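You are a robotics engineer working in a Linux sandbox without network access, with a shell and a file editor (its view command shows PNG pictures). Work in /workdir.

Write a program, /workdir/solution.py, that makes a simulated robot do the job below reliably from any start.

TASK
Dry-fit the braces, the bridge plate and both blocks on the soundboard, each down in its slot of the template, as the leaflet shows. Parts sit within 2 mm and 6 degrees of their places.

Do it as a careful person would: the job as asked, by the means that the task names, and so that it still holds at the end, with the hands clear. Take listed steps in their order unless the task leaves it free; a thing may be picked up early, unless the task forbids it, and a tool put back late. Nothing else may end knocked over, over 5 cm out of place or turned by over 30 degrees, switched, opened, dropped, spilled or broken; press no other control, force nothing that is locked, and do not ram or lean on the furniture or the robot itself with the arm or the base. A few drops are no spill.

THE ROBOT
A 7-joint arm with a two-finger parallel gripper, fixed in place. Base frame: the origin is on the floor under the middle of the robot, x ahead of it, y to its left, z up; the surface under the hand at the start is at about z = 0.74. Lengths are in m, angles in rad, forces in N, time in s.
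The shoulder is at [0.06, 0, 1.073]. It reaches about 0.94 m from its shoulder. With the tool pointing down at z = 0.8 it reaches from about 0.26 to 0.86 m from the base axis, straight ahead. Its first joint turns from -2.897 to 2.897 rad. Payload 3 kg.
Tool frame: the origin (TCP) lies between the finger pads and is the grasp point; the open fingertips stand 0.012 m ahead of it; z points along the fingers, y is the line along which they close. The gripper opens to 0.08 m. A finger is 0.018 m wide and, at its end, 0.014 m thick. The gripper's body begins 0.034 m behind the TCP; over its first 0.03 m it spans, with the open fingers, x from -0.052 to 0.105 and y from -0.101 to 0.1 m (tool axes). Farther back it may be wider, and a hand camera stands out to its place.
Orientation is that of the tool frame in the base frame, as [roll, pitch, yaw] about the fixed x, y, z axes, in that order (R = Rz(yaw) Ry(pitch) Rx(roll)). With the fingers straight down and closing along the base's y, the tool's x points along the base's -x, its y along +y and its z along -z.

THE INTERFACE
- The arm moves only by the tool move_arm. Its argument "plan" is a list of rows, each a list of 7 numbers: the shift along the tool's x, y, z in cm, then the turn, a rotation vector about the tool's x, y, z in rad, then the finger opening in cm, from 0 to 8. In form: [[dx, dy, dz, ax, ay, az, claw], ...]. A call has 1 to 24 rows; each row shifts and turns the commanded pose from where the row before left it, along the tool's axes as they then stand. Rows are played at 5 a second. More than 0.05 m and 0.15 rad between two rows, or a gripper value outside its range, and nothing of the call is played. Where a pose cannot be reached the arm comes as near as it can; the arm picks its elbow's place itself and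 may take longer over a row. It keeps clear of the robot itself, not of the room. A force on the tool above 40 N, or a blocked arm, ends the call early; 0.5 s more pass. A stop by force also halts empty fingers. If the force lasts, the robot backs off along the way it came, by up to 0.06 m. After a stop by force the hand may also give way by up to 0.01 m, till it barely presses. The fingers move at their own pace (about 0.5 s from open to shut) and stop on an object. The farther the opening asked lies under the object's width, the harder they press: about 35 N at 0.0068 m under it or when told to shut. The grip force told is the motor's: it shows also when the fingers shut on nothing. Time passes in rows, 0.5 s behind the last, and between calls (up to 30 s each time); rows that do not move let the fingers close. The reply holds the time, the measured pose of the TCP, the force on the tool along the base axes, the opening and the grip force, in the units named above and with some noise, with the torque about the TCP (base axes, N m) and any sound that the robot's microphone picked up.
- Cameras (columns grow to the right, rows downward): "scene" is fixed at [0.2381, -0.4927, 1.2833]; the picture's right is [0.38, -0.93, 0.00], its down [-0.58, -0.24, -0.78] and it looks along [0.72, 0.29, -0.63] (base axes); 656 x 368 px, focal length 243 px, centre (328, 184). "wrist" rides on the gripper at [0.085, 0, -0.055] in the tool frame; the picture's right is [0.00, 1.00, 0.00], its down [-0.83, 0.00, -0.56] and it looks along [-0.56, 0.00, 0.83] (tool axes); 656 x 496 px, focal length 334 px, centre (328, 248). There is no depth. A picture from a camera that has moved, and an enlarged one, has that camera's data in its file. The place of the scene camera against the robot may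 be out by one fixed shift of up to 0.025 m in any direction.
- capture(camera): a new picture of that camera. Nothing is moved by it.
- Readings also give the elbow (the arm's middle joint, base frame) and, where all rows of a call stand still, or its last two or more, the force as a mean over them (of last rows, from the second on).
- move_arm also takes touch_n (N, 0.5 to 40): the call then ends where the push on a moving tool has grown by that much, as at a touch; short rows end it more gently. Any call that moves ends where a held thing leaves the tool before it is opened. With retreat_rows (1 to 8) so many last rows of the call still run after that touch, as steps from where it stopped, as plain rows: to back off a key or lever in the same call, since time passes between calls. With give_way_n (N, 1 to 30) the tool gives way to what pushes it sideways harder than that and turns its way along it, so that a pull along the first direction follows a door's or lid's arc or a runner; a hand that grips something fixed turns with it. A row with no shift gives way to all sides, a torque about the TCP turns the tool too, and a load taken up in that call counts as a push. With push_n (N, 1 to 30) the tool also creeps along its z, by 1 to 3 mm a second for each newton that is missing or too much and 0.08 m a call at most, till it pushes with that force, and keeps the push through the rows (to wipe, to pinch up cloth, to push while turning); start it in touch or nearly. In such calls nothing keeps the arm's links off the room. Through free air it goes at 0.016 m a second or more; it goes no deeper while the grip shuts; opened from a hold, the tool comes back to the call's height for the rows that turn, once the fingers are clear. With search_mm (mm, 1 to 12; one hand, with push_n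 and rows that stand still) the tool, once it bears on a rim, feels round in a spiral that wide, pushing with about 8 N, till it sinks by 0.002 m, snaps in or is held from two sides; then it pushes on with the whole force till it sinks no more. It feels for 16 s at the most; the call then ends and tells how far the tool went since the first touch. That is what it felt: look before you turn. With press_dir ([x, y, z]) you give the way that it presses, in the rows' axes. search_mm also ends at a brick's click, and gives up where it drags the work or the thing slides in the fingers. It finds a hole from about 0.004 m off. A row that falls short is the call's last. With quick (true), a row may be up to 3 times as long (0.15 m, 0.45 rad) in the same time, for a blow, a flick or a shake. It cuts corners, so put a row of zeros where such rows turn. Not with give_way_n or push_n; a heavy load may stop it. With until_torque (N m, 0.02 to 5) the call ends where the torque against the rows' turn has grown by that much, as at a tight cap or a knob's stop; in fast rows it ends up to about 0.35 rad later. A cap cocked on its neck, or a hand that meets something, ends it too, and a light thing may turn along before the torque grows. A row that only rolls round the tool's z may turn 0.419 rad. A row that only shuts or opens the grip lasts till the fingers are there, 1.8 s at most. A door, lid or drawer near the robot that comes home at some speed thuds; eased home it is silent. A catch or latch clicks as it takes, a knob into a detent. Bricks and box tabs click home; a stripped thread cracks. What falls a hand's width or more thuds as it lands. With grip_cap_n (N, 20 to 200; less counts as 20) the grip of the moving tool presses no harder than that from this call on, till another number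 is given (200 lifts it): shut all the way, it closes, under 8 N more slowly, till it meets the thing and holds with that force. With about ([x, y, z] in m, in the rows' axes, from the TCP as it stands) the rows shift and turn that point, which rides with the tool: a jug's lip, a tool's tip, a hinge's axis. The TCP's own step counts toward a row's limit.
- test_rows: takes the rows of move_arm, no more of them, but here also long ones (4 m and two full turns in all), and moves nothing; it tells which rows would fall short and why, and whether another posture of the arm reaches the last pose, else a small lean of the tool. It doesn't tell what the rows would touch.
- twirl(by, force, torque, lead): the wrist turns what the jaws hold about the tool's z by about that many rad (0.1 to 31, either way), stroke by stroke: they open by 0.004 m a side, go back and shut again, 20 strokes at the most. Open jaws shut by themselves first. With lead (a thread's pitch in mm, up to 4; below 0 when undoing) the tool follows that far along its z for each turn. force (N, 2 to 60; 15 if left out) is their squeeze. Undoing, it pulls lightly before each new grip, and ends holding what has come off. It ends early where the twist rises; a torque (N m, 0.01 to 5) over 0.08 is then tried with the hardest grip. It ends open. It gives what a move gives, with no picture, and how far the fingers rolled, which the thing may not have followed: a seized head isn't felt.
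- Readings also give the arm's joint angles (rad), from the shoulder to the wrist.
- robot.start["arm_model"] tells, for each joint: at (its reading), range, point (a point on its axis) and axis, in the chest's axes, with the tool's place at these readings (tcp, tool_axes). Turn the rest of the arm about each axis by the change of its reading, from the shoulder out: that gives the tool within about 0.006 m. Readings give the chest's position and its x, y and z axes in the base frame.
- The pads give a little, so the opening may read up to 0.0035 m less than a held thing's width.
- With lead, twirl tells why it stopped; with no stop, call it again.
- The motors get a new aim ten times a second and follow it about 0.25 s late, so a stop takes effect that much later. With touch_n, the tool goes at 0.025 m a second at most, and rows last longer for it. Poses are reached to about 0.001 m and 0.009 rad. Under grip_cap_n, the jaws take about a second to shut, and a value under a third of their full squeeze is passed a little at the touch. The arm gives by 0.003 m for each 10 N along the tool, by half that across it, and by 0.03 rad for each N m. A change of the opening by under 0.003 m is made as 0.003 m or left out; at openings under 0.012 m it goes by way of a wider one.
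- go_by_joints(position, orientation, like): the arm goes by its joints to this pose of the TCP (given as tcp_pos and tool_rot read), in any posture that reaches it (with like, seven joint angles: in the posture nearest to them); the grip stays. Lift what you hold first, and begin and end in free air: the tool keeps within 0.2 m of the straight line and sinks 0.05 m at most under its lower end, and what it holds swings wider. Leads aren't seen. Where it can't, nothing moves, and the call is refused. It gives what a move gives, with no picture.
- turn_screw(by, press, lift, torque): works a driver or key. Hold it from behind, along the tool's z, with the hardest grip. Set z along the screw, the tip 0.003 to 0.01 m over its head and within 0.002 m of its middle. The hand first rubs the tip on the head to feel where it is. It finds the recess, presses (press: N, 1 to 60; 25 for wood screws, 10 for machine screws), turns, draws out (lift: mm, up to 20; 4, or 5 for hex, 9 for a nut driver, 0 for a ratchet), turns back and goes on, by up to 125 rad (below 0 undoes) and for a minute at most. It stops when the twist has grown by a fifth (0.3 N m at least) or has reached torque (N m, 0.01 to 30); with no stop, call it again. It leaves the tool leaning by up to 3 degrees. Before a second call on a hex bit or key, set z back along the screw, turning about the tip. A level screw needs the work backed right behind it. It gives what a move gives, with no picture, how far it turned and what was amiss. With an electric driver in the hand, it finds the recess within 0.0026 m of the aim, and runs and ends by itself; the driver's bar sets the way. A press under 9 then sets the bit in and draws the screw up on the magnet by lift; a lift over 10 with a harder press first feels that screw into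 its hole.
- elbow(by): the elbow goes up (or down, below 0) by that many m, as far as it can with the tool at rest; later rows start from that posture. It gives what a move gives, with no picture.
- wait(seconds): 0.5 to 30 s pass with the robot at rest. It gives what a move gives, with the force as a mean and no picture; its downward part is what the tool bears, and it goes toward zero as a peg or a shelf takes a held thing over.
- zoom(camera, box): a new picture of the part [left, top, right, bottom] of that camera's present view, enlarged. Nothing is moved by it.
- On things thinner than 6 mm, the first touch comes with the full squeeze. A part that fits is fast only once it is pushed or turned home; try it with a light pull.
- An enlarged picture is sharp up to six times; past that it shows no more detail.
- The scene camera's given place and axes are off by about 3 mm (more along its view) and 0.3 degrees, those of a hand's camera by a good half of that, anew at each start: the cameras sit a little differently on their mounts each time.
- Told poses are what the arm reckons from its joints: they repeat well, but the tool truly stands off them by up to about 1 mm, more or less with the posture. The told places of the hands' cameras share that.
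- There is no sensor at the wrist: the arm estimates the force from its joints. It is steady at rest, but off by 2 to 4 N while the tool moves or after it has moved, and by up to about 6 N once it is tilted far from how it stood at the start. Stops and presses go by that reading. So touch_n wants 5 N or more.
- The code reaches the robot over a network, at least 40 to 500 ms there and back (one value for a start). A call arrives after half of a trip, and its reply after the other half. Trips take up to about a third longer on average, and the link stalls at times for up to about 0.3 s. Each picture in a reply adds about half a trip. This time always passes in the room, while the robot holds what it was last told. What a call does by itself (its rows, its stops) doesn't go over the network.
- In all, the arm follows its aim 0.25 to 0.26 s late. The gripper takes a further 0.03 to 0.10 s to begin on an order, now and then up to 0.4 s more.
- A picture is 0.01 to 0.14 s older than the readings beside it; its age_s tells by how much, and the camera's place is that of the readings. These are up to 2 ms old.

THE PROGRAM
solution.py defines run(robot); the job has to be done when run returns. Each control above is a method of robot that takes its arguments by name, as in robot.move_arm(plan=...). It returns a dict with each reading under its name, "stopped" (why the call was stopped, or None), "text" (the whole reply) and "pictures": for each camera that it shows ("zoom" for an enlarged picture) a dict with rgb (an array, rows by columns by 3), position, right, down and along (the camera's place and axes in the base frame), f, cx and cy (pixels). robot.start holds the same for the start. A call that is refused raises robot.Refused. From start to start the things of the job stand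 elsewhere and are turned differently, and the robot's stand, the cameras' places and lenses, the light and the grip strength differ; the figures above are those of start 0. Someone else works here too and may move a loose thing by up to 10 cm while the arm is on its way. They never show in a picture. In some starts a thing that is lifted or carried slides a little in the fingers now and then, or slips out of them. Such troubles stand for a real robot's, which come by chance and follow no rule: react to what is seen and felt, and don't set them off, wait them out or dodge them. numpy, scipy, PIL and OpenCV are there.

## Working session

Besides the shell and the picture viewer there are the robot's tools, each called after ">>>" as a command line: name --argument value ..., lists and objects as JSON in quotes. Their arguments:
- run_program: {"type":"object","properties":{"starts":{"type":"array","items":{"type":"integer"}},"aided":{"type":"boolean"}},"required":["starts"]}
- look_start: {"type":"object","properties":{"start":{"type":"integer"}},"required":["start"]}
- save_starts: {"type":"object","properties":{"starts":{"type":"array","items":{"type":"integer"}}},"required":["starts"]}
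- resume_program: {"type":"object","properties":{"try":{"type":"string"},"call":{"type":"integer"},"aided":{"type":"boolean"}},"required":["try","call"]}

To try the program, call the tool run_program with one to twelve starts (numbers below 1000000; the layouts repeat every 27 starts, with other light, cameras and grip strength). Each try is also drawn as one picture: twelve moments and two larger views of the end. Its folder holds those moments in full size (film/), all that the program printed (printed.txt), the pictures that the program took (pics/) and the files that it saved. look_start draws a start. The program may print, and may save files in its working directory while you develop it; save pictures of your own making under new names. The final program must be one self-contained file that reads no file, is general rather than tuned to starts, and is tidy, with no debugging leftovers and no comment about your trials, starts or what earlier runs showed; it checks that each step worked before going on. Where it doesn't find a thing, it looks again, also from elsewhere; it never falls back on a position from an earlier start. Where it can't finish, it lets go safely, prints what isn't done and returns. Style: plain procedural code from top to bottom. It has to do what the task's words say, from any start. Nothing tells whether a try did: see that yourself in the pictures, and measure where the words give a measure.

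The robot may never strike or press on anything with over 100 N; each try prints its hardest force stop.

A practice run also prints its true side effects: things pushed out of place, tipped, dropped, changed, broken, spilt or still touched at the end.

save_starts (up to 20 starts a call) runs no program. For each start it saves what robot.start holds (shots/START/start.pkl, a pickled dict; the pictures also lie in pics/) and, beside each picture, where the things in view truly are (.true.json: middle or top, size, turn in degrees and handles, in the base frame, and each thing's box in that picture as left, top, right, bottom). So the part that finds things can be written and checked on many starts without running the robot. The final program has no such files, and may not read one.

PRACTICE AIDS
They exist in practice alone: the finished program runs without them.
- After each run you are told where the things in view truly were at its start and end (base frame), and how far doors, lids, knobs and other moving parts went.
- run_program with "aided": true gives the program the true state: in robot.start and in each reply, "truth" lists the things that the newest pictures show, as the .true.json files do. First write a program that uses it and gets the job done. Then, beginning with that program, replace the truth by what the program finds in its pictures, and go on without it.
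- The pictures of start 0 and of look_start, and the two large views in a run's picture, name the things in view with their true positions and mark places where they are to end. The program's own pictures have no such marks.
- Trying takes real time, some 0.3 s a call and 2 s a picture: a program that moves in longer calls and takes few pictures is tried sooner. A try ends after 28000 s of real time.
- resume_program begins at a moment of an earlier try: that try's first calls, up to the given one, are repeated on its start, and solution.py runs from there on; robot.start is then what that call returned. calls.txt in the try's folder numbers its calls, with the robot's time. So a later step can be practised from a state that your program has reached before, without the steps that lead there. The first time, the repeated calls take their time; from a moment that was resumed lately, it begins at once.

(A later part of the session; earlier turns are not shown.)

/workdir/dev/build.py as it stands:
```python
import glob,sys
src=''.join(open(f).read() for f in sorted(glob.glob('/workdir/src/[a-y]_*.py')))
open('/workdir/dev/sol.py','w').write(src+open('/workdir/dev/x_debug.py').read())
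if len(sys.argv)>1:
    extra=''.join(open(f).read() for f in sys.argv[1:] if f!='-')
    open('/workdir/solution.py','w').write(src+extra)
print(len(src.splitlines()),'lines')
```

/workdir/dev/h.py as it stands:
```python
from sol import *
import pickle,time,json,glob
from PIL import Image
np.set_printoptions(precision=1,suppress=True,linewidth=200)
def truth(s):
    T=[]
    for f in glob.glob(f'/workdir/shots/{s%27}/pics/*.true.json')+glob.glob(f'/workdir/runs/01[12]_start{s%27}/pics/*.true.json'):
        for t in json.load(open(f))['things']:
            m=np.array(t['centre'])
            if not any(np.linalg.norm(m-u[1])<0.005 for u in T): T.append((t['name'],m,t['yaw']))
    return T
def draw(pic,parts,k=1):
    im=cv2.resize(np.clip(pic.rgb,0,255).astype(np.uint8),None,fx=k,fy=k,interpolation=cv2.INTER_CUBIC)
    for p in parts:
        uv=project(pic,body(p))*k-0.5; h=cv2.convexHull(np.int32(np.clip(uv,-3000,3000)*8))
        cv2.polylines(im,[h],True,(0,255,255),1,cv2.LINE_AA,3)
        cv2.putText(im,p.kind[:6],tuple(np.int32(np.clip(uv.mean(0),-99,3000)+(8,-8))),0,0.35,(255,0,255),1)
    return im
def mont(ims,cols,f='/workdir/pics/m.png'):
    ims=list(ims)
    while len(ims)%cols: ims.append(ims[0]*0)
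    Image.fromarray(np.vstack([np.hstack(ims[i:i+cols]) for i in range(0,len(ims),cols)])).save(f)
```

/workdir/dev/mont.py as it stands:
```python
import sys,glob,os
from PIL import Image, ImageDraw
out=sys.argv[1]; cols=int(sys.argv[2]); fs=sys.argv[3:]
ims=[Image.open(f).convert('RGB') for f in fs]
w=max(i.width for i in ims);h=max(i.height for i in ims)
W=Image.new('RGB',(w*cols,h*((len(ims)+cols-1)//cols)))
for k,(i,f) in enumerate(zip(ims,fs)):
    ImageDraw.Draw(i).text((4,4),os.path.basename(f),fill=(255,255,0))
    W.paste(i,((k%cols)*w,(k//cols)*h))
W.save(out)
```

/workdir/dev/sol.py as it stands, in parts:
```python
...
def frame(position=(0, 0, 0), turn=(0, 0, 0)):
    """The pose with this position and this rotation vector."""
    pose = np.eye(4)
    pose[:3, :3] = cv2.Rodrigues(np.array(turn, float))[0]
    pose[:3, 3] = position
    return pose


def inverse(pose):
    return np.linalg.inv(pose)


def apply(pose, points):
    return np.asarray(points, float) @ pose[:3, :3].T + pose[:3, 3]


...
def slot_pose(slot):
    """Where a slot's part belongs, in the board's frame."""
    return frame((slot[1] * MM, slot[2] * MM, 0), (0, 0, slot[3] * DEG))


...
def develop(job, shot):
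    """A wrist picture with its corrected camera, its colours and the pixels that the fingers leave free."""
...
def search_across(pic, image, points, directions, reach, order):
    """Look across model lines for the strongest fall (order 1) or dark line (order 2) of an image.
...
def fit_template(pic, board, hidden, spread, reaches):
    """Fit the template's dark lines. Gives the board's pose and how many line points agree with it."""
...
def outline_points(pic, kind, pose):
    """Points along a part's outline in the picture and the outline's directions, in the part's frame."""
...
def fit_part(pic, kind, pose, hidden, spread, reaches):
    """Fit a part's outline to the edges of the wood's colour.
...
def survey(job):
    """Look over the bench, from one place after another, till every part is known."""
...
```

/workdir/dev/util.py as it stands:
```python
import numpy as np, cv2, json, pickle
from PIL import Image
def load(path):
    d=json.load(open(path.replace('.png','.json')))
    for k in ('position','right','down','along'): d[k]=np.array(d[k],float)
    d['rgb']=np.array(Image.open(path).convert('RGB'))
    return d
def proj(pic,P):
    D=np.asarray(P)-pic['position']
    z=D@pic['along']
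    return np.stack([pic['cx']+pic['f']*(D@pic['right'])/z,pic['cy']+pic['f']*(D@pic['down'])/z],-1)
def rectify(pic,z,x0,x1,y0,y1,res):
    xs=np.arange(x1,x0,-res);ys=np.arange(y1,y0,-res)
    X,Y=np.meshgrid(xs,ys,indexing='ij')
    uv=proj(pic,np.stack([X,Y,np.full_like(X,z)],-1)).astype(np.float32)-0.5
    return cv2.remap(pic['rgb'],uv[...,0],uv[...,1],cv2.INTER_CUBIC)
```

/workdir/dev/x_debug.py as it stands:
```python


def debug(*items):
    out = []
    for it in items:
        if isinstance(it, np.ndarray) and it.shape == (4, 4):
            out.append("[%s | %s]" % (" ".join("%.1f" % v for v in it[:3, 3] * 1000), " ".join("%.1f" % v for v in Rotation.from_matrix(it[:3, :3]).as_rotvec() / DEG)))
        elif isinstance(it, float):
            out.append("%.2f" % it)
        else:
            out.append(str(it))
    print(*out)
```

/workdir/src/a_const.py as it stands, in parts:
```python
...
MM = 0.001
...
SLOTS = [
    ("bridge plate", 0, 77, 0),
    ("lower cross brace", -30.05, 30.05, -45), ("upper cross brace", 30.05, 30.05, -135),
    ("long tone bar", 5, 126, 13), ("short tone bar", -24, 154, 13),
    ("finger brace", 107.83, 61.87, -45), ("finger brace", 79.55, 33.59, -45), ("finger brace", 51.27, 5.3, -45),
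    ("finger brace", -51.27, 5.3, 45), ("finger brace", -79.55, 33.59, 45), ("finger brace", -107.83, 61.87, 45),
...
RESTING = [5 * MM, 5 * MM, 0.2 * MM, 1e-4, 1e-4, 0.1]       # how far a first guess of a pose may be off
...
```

```bash
cd /workdir/dev; cat > t_dbg.py <<'E'
from h import *
d=pickle.load(open(f'../runs/011_start9/survey.pkl','rb')); v=d['views'][3]
job=SimpleNamespace(white=d['white'],mount=d['mount'],board=d['board'],tool=v['tool'],opening=v['opening'],parts=[],riser=None)
pic=develop(job,v['shot']); pose=frame((0.6881,0.1809,0.7399))
pose,sh,ag=fit_part(pic,'cross brace',pose,~pic.free,RESTING,[3*MM,2*MM,MM]); print(sh,ag)
pts,dirs=outline_points(pic,'cross brace',pose)
n,off,(a,_,b)=search_across(pic,pic.chroma,apply(pose,pts),dirs@pose[:3,:3].T,2*MM,1)
np.set_printoptions(precision=2); print(off[::3]); print(a[::3]); print(b[::3])
print(pic.chroma[62:90,300]); print(pic.rgb[62:90,300].sum(1).astype(int))
E
python3 t_dbg.py
```

```text
1.0 0.8774193548387097
[ 0.71  0.74  1.49  1.74  1.74  1.99  1.99  1.74  1.74  1.74  1.74  1.74  1.74  1.49  1.24  0.61  0.74  0.1   0.43  0.49  0.65  0.74  0.74  0.74  0.74  0.49  0.61  0.57  0.59  0.66  0.54  0.47  0.33
  0.36  0.49  0.38  0.17  0.17  0.1   0.07  0.06  0.13 -0.04 -0.1  -0.32]
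[0.2  0.2  0.2  0.21 0.21 0.21 0.22 0.21 0.21 0.21 0.22 0.22 0.22 0.22 0.22 0.21 0.22 0.19 0.22 0.22 0.22 0.21 0.22 0.21 0.22 0.22 0.21 0.21 0.2  0.21 0.21 0.21 0.21 0.2  0.2  0.2  0.21 0.21 0.21
 0.21 0.21 0.21 0.21 0.21 0.18]
[-0.   -0.    0.    0.    0.    0.    0.01  0.    0.01  0.01  0.01  0.02  0.01  0.01 -0.   -0.   -0.   -0.   -0.01 -0.   -0.   -0.   -0.   -0.01 -0.   -0.01 -0.   -0.   -0.   -0.01 -0.   -0.   -0.
 -0.   -0.   -0.   -0.   -0.   -0.   -0.   -0.   -0.   -0.   -0.   -0.  ]
[ 0.    0.    0.   -0.   -0.   -0.   -0.    0.01  0.07  0.14  0.17  0.21  0.21  0.21  0.21  0.21  0.21  0.2   0.2   0.22  0.21  0.2   0.17  0.07  0.01  0.    0.01  0.  ]
[222 229 241 242 242 243 253 254 243 318 448 475 515 526 520 520 520 524 516 458 395 303 193 167 181 184 188 204]
```

>>> run_program --starts '[0]' --aided true

```text
start 0: the program ran to its end; ended at 237 s after 110 calls; force stops 0; side effects: br cross up is still touched; br plate is still touched; picture: runs/013_start0/film.png
truly, at the start (base frame, m): lower cross brace middle [0.686, 0.226, 0.748], turned -2.0 degrees; upper cross brace middle [0.714, 0.257, 0.747], turned 0.0 degrees; transverse bar middle [0.781, 0.196, 0.747], turned 1.0 degrees; long tone bar middle [0.578, 0.323, 0.746], turned 7.0 degrees; short tone bar middle [0.559, 0.387, 0.746], turned -23.0 degrees; finger brace middle [0.581, -0.326, 0.746], turned -5.0 degrees; finger brace middle [0.721, -0.358, 0.746], turned -16.0 degrees; finger brace middle [0.498, -0.336, 0.746], turned -3.0 degrees; finger brace middle [0.624, -0.375, 0.746], turned 30.0 degrees; finger brace middle [0.624, -0.481, 0.746], turned -17.0 degrees; finger brace middle [0.62, -0.442, 0.746], turned -11.0 degrees; cedar brace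 middle [0.501, -0.427, 0.745], turned -21.0 degrees; cedar brace middle [0.535, -0.465, 0.745], turned -22.0 degrees; cedar brace middle [0.52, -0.509, 0.745], turned 7.0 degrees; cedar brace middle [0.675, -0.554, 0.745], turned 10.0 degrees; neck block middle [0.823, -0.347, 0.774], turned -93.0 degrees
truly, at the end (base frame, m): lower cross brace middle [0.635, -0.056, 0.77], turned -45.0 degrees; upper cross brace middle [0.714, 0.257, 0.747], turned 0.0 degrees; long tone bar middle [0.578, 0.323, 0.746], turned 7.0 degrees; short tone bar middle [0.559, 0.387, 0.746], turned -23.0 degrees; finger brace middle [0.581, -0.326, 0.746], turned -5.0 degrees; finger brace middle [0.721, -0.358, 0.746], turned -16.0 degrees; finger brace middle [0.498, -0.336, 0.746], turned -3.0 degrees; finger brace middle [0.624, -0.375, 0.746], turned 30.0 degrees; finger brace middle [0.624, -0.481, 0.746], turned -17.0 degrees; finger brace middle [0.62, -0.442, 0.746], turned -11.0 degrees; cedar brace middle [0.501, -0.427, 0.745], turned -21.0 degrees; cedar brace middle [0.535, -0.465, 0.745], turned -22.0 degrees; cedar brace middle [0.52, -0.509, 0.745], turned 7.0 degrees; cedar brace middle [0.675, -0.554, 0.745], turned 10.0 degrees; neck block middle [0.823, -0.347, 0.774], turned -93.0 degrees; tail block middle [0.751, -0.411, 0.774], turned -115.0 degrees
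slot ('bridge plate', 0, 77, 0)
plan bridge plate [-44.9 0.0 14.1 | 0.0 156.0 0.0] 3.85 False
replanned
plan bridge plate [-36.0 0.0 14.4 | 0.0 150.0 0.0] 4.28 False
plan bridge plate [-0.0 0.0 11.5 | 0.0 180.0 0.0] 0.52 True
held [-0.2 -0.8 -0.3 | 0.0 0.9 -0.2] 0.95
board [0.1 -0.2 0.1 | 0.1 0.0 0.0] 424
down [0.1 -0.1 2.3 | -0.1 -0.0 -0.2] 2.33
board [0.2 -0.0 0.0 | 0.1 -0.0 -0.0] 564
seated [-1.5 0.4 1.1 | 0.0 3.3 0.1] 5.60 1.00 0.97
slot ('lower cross brace', -30.05, 30.05, -45)
plan lower cross brace [-48.0 0.0 16.8 | 0.0 180.0 0.0] 9.67 True
not confirmed
plan lower cross brace [-48.0 0.0 16.8 | 0.0 180.0 0.0] 9.92 True
not confirmed
plan lower cross brace [-48.0 0.0 16.8 | 0.0 180.0 0.0] 10.09 True
not confirmed
plan lower cross brace [-48.0 0.0 16.8 | 0.0 180.0 0.0] 10.21 True
not confirmed
plan lower cross brace [-48.0 0.0 16.8 | 0.0 180.0 0.0] 10.28 True
held [0.8 -0.2 0.7 | 0.0 0.2 0.1] 0.98
board [0.0 0.1 -0.1 | 0.1 -0.0 -0.0] 373
down [-0.1 -0.2 2.3 | -0.5 0.1 -0.1] 2.45
held [-0.0 0.2 0.6 | -0.0 0.1 0.2] 0.96
board [0.1 0.0 -0.0 | 0.1 -0.0 -0.0] 353
down [0.5 -0.3 3.4 | -0.3 -0.3 0.1] 3.16
held [-0.1 0.0 0.3 | -0.0 0.0 0.0] 0.97
board [-0.1 -0.0 -0.1 | 0.1 -0.0 -0.0] 345
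down [-0.1 0.2 3.5 | -0.5 0.1 -0.2] 3.60
held [-0.2 -0.0 0.1 | -0.0 -0.0 0.1] 0.96
board [-0.2 -0.0 -0.2 | 0.1 -0.0 -0.0] 347
down [0.3 -0.2 3.8 | -0.4 -0.0 0.2] 3.80
FAILED
```

```bash
cd /workdir; ls runs/013_start0/pics/*_wrist.png | wc -l; python3 dev/mont.py pics/m.png 3 $(ls runs/013_start0/pics/*_wrist.png | sed -n '7,14p;24,27p'); grep -n "" runs/013_start0/calls.txt | sed -n 18,60p | cut -d: -f2 | tr '\n' ';'
```

```text
34
18 45.6 s move_arm;19 45.7 s capture;20 48.0 s move_arm;21 48.1 s capture;22 50.9 s move_arm;23 53.5 s move_arm;24 54.5 s move_arm;25 55.9 s move_arm;26 60.9 s move_arm;27 65.0 s move_arm;28 65.8 s move_arm;29 66.8 s move_arm;30 68.5 s move_arm;31 71.4 s move_arm;32 71.6 s capture;33 74.8 s move_arm;34 77.4 s move_arm;35 78.4 s move_arm;36 79.8 s move_arm;37 84.2 s move_arm;38 84.3 s capture;39 85.4 s move_arm;40 89.7 s move_arm;41 90.5 s move_arm;42 91.5 s move_arm;43 93.1 s move_arm;44 94.1 s move_arm;45 94.3 s capture;46 98.0 s move_arm;47 98.2 s capture;48 103.2 s move_arm;49 103.3 s capture;50 109.9 s move_arm;51 111.1 s move_arm;52 111.2 s capture;53 117.2 s move_arm;54 118.6 s move_arm;55 118.7 s capture;56 121.8 s move_arm;57 122.0 s capture;58 127.5 s move_arm;59 127.6 s capture;60 133.8 s move_arm;
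```

View /workdir/pics/m.png

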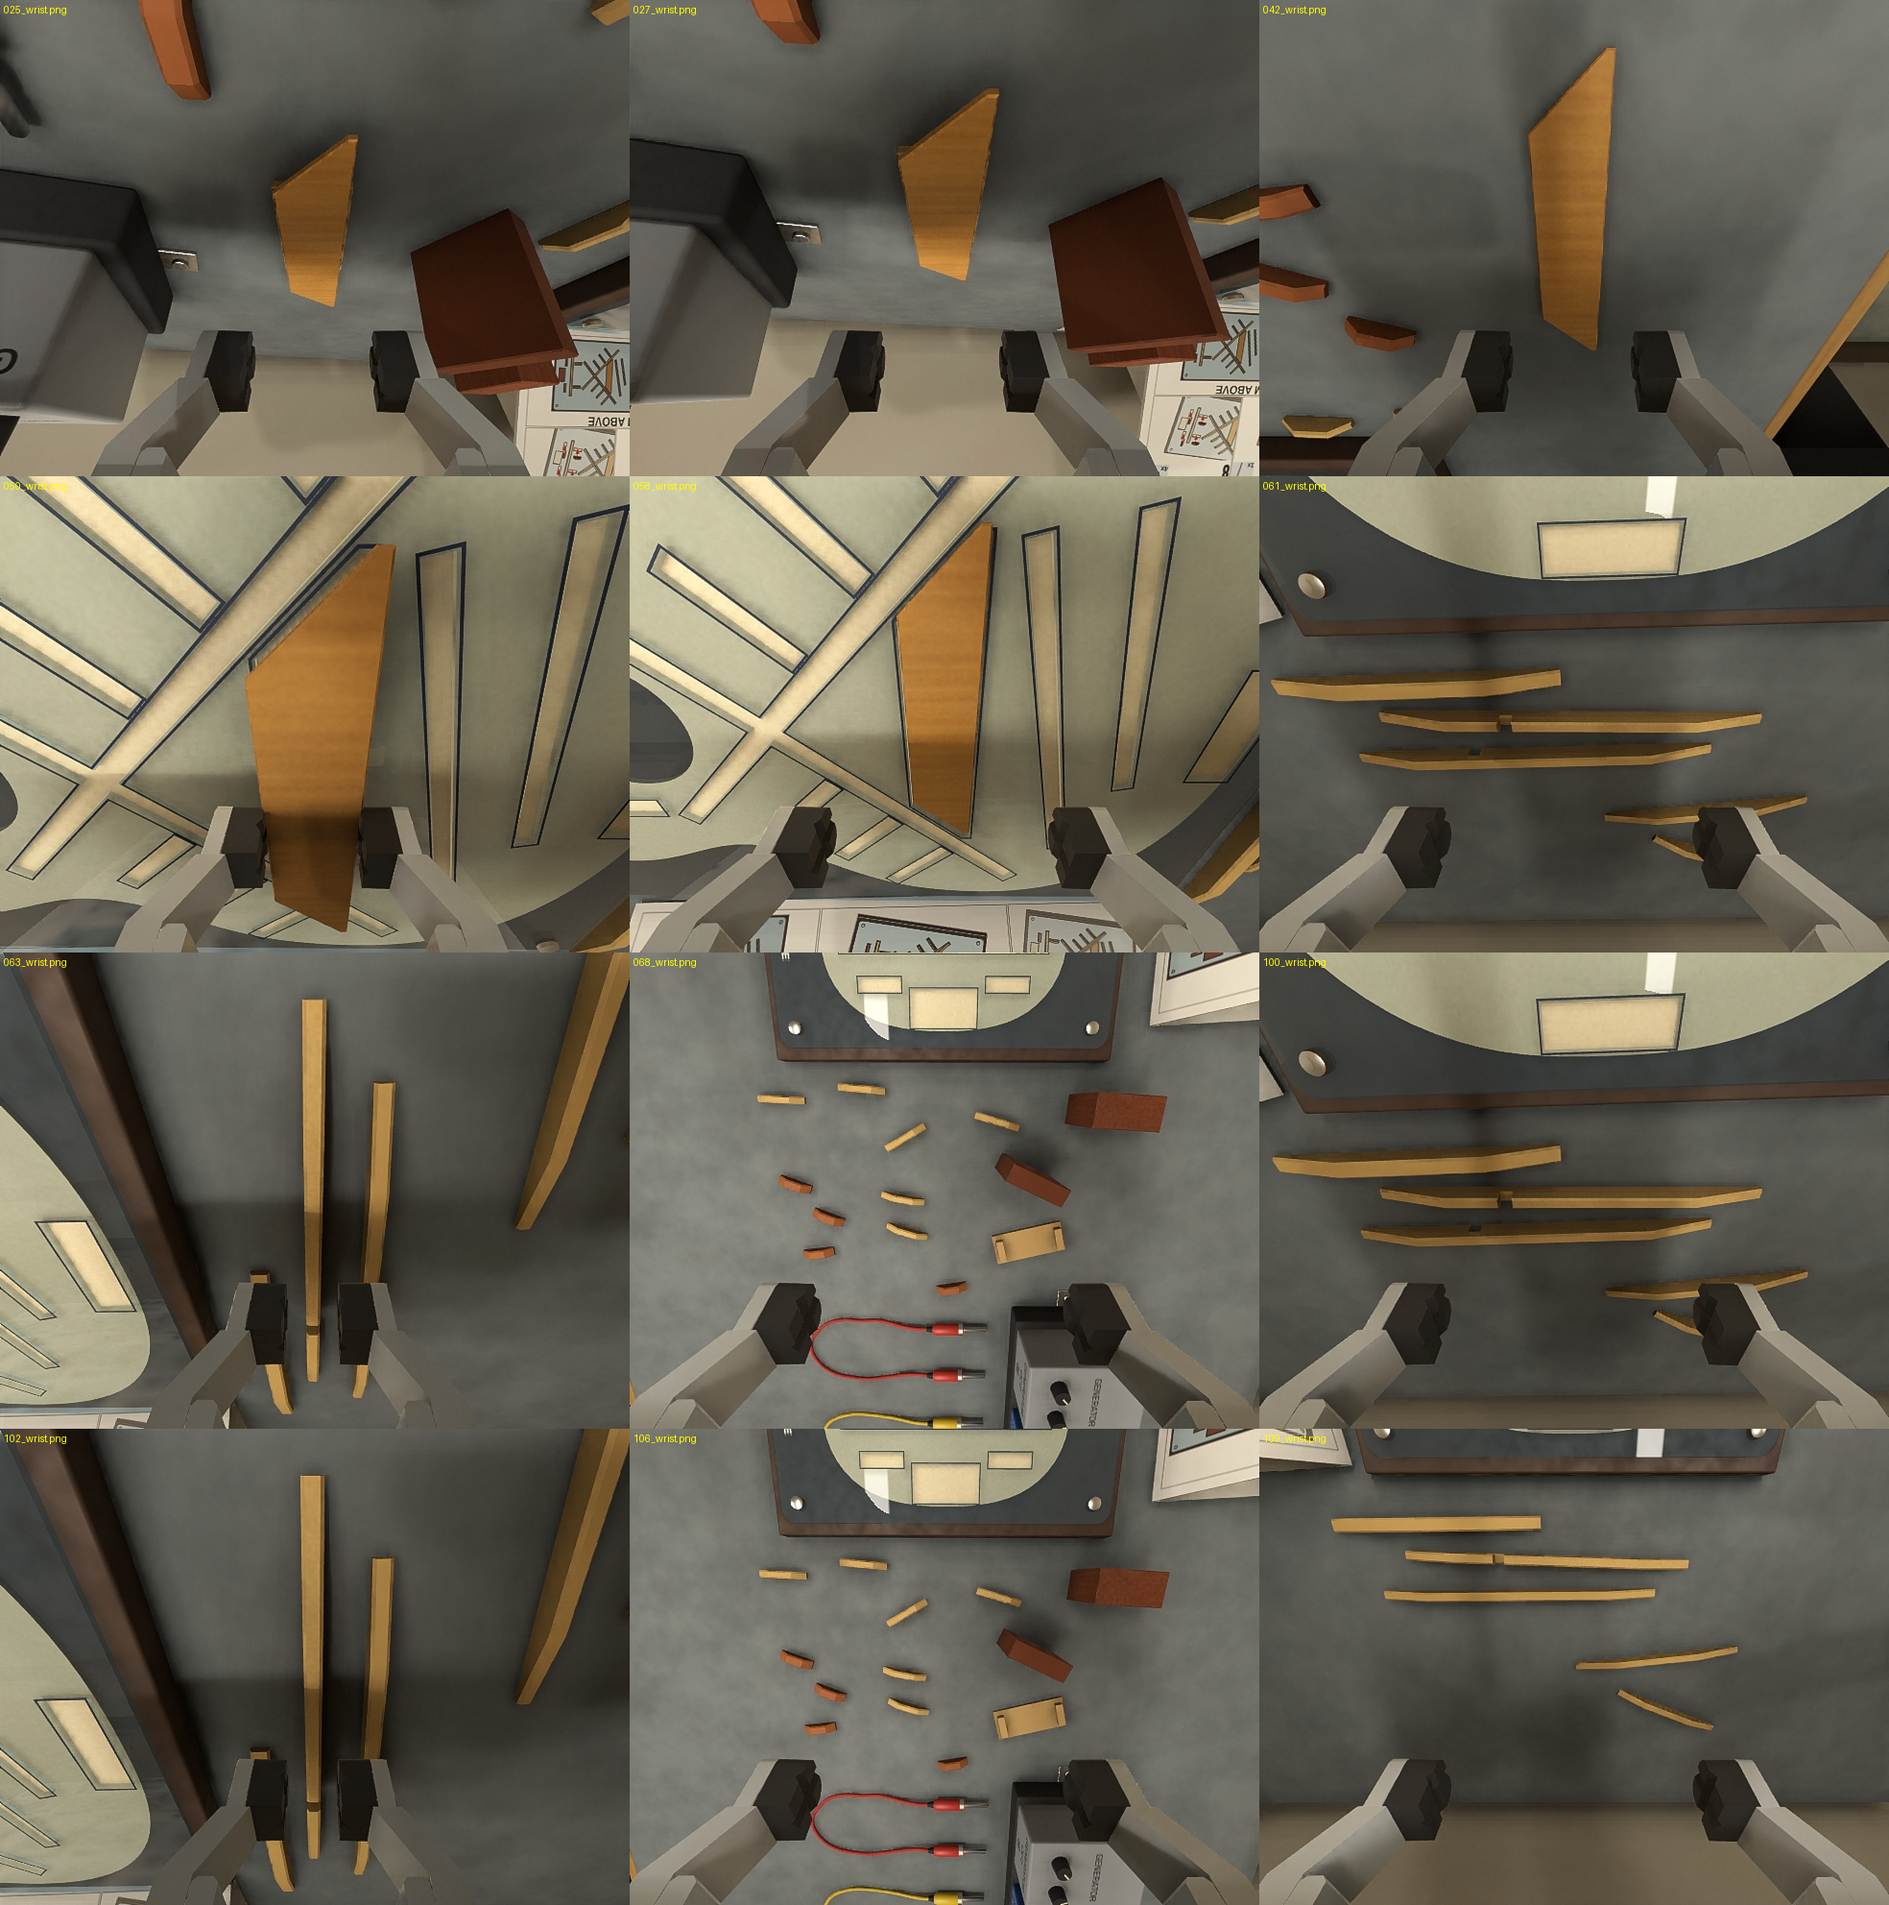

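```bash
cd /workdir; python3 - <<'E'
from PIL import Image
import glob
fs=sorted(glob.glob('runs/013_start0/pics/*_wrist.png'))
a=Image.open('runs/013_start0/pics/058_wrist.png'); b=Image.open(fs[-1]); c=Image.open('runs/013_start0/pics/068_wrist.png')
W=Image.new('RGB',(1700,900))
W.paste(a.crop((260,35,410,175)).resize((600,560),Image.BICUBIC),(0,0))
W.paste(a.crop((260,310,410,395)).resize((600,340),Image.BICUBIC),(0,560))
W.paste(b,(600,0)); W.paste(c.crop((360,265,470,335)).resize((660,420),Image.BICUBIC),(600,496))
W.crop((0,0,1260,900)).save('pics/m.png')
E
```

```text
(no output)
```

View /workdir/pics/m.png

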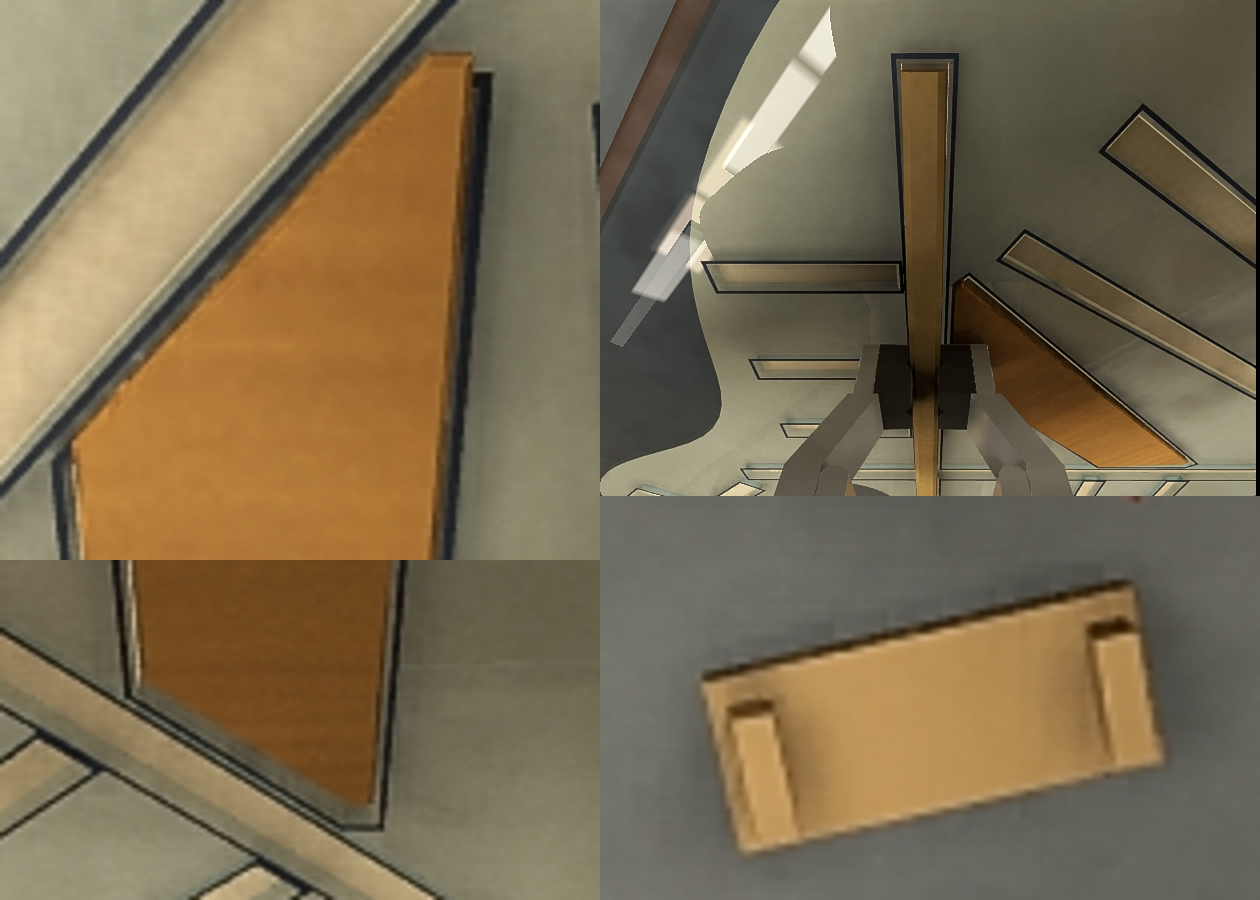

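```bash
cd /workdir; cat >> dev/x_debug.py <<'E'


import pickle, copy
_snap, _log = snap, []
def snap(job):
    pic = _snap(job)
    _log.append(dict(told=pic.told, tool=job.tool, opening=job.opening, mount=job.mount, white=job.white, board=job.board, riser=job.riser, grip=job.grip,
                     parts=[dict(kind=p.kind, pose=p.pose, slot=p.slot, held=p is job.held) for p in job.parts]))
    pickle.dump(_log, open("log.pkl", "wb"))
    print("pic", len(_log) - 1, end=" ")
    return pic
E
cat >> dev/h.py <<'E'
def replay(run,i):
    run=glob.glob(f'/workdir/runs/{run}')[0]
    L=pickle.load(open(run+'/log.pkl','rb'))[i]
    for f in sorted(glob.glob(run+'/pics/*_wrist.json'))[1:][i:]:
        shot=json.load(open(f))
        if np.linalg.norm(np.array(shot['position'])-L['told'][:3,3])<1.5e-4: break
    shot['rgb']=np.array(Image.open(f.replace('.json','.png')).convert('RGB'))
    job=SimpleNamespace(**L); job.parts=[SimpleNamespace(seen=None,**p) for p in L['parts']]
    job.held=next((p for p in job.parts if p.held),None); job.shoulder=np.array([0.06,0,1.073])
    return job,develop(job,shot)
E
python3 dev/build.py dev/x_debug.py; cd dev; cat > t_dbg.py <<'E'
from h import *
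from util import load
job=SimpleNamespace(white=np.float32([1,0.98,1.05]),mount=np.eye(4),tool=frame((0,0,-5)),opening=0.03,parts=[],riser=None,held=None)
ims=[]
for n,z in(('050',0.019),('058',0)):
    pic=develop(job,load(f'../runs/013_start0/pics/{n}_wrist.png'))
    b,c=fit_template(pic,frame((0.665,-0.085,0.761)),~pic.free,[3*MM]*3+[0.005]*3,[3*MM,2*MM,MM,MM]); print(b[:3,3]*1000,c)
    g=b@slot_pose(SLOTS[0])@frame((0,0,z))
    for sp in ([5*MM,2*MM,5*MM,0.002,0.05,0.02],[5*MM,2*MM,0.2*MM,0.002,0.002,0.02]):
        pose,sh,ag=fit_part(pic,'bridge plate',g,~pic.free,sp,[6*MM,4*MM,2*MM,MM,MM]); debug(n,inverse(g)@pose,sh,ag)
    ims.append(draw(pic,[SimpleNamespace(kind='bridge plate',pose=pose)],2)[:,400:1000])
mont(ims,2)
E
python3 t_dbg.py
```

```text
1017 lines
[665.4 -85.4 761. ] 477
050 [-1.2 0.7 -1.0 | 0.0 1.3 0.0] 1.00 0.96
050 [-1.1 0.7 -0.7 | -0.0 0.4 -0.0] 1.00 0.96
[665.4 -85.1 760.8] 677
058 [-1.6 0.4 1.3 | 0.0 3.5 0.1] 1.00 0.97
058 [-1.2 0.6 -0.1 | -0.0 0.1 -0.3] 1.00 0.88
```

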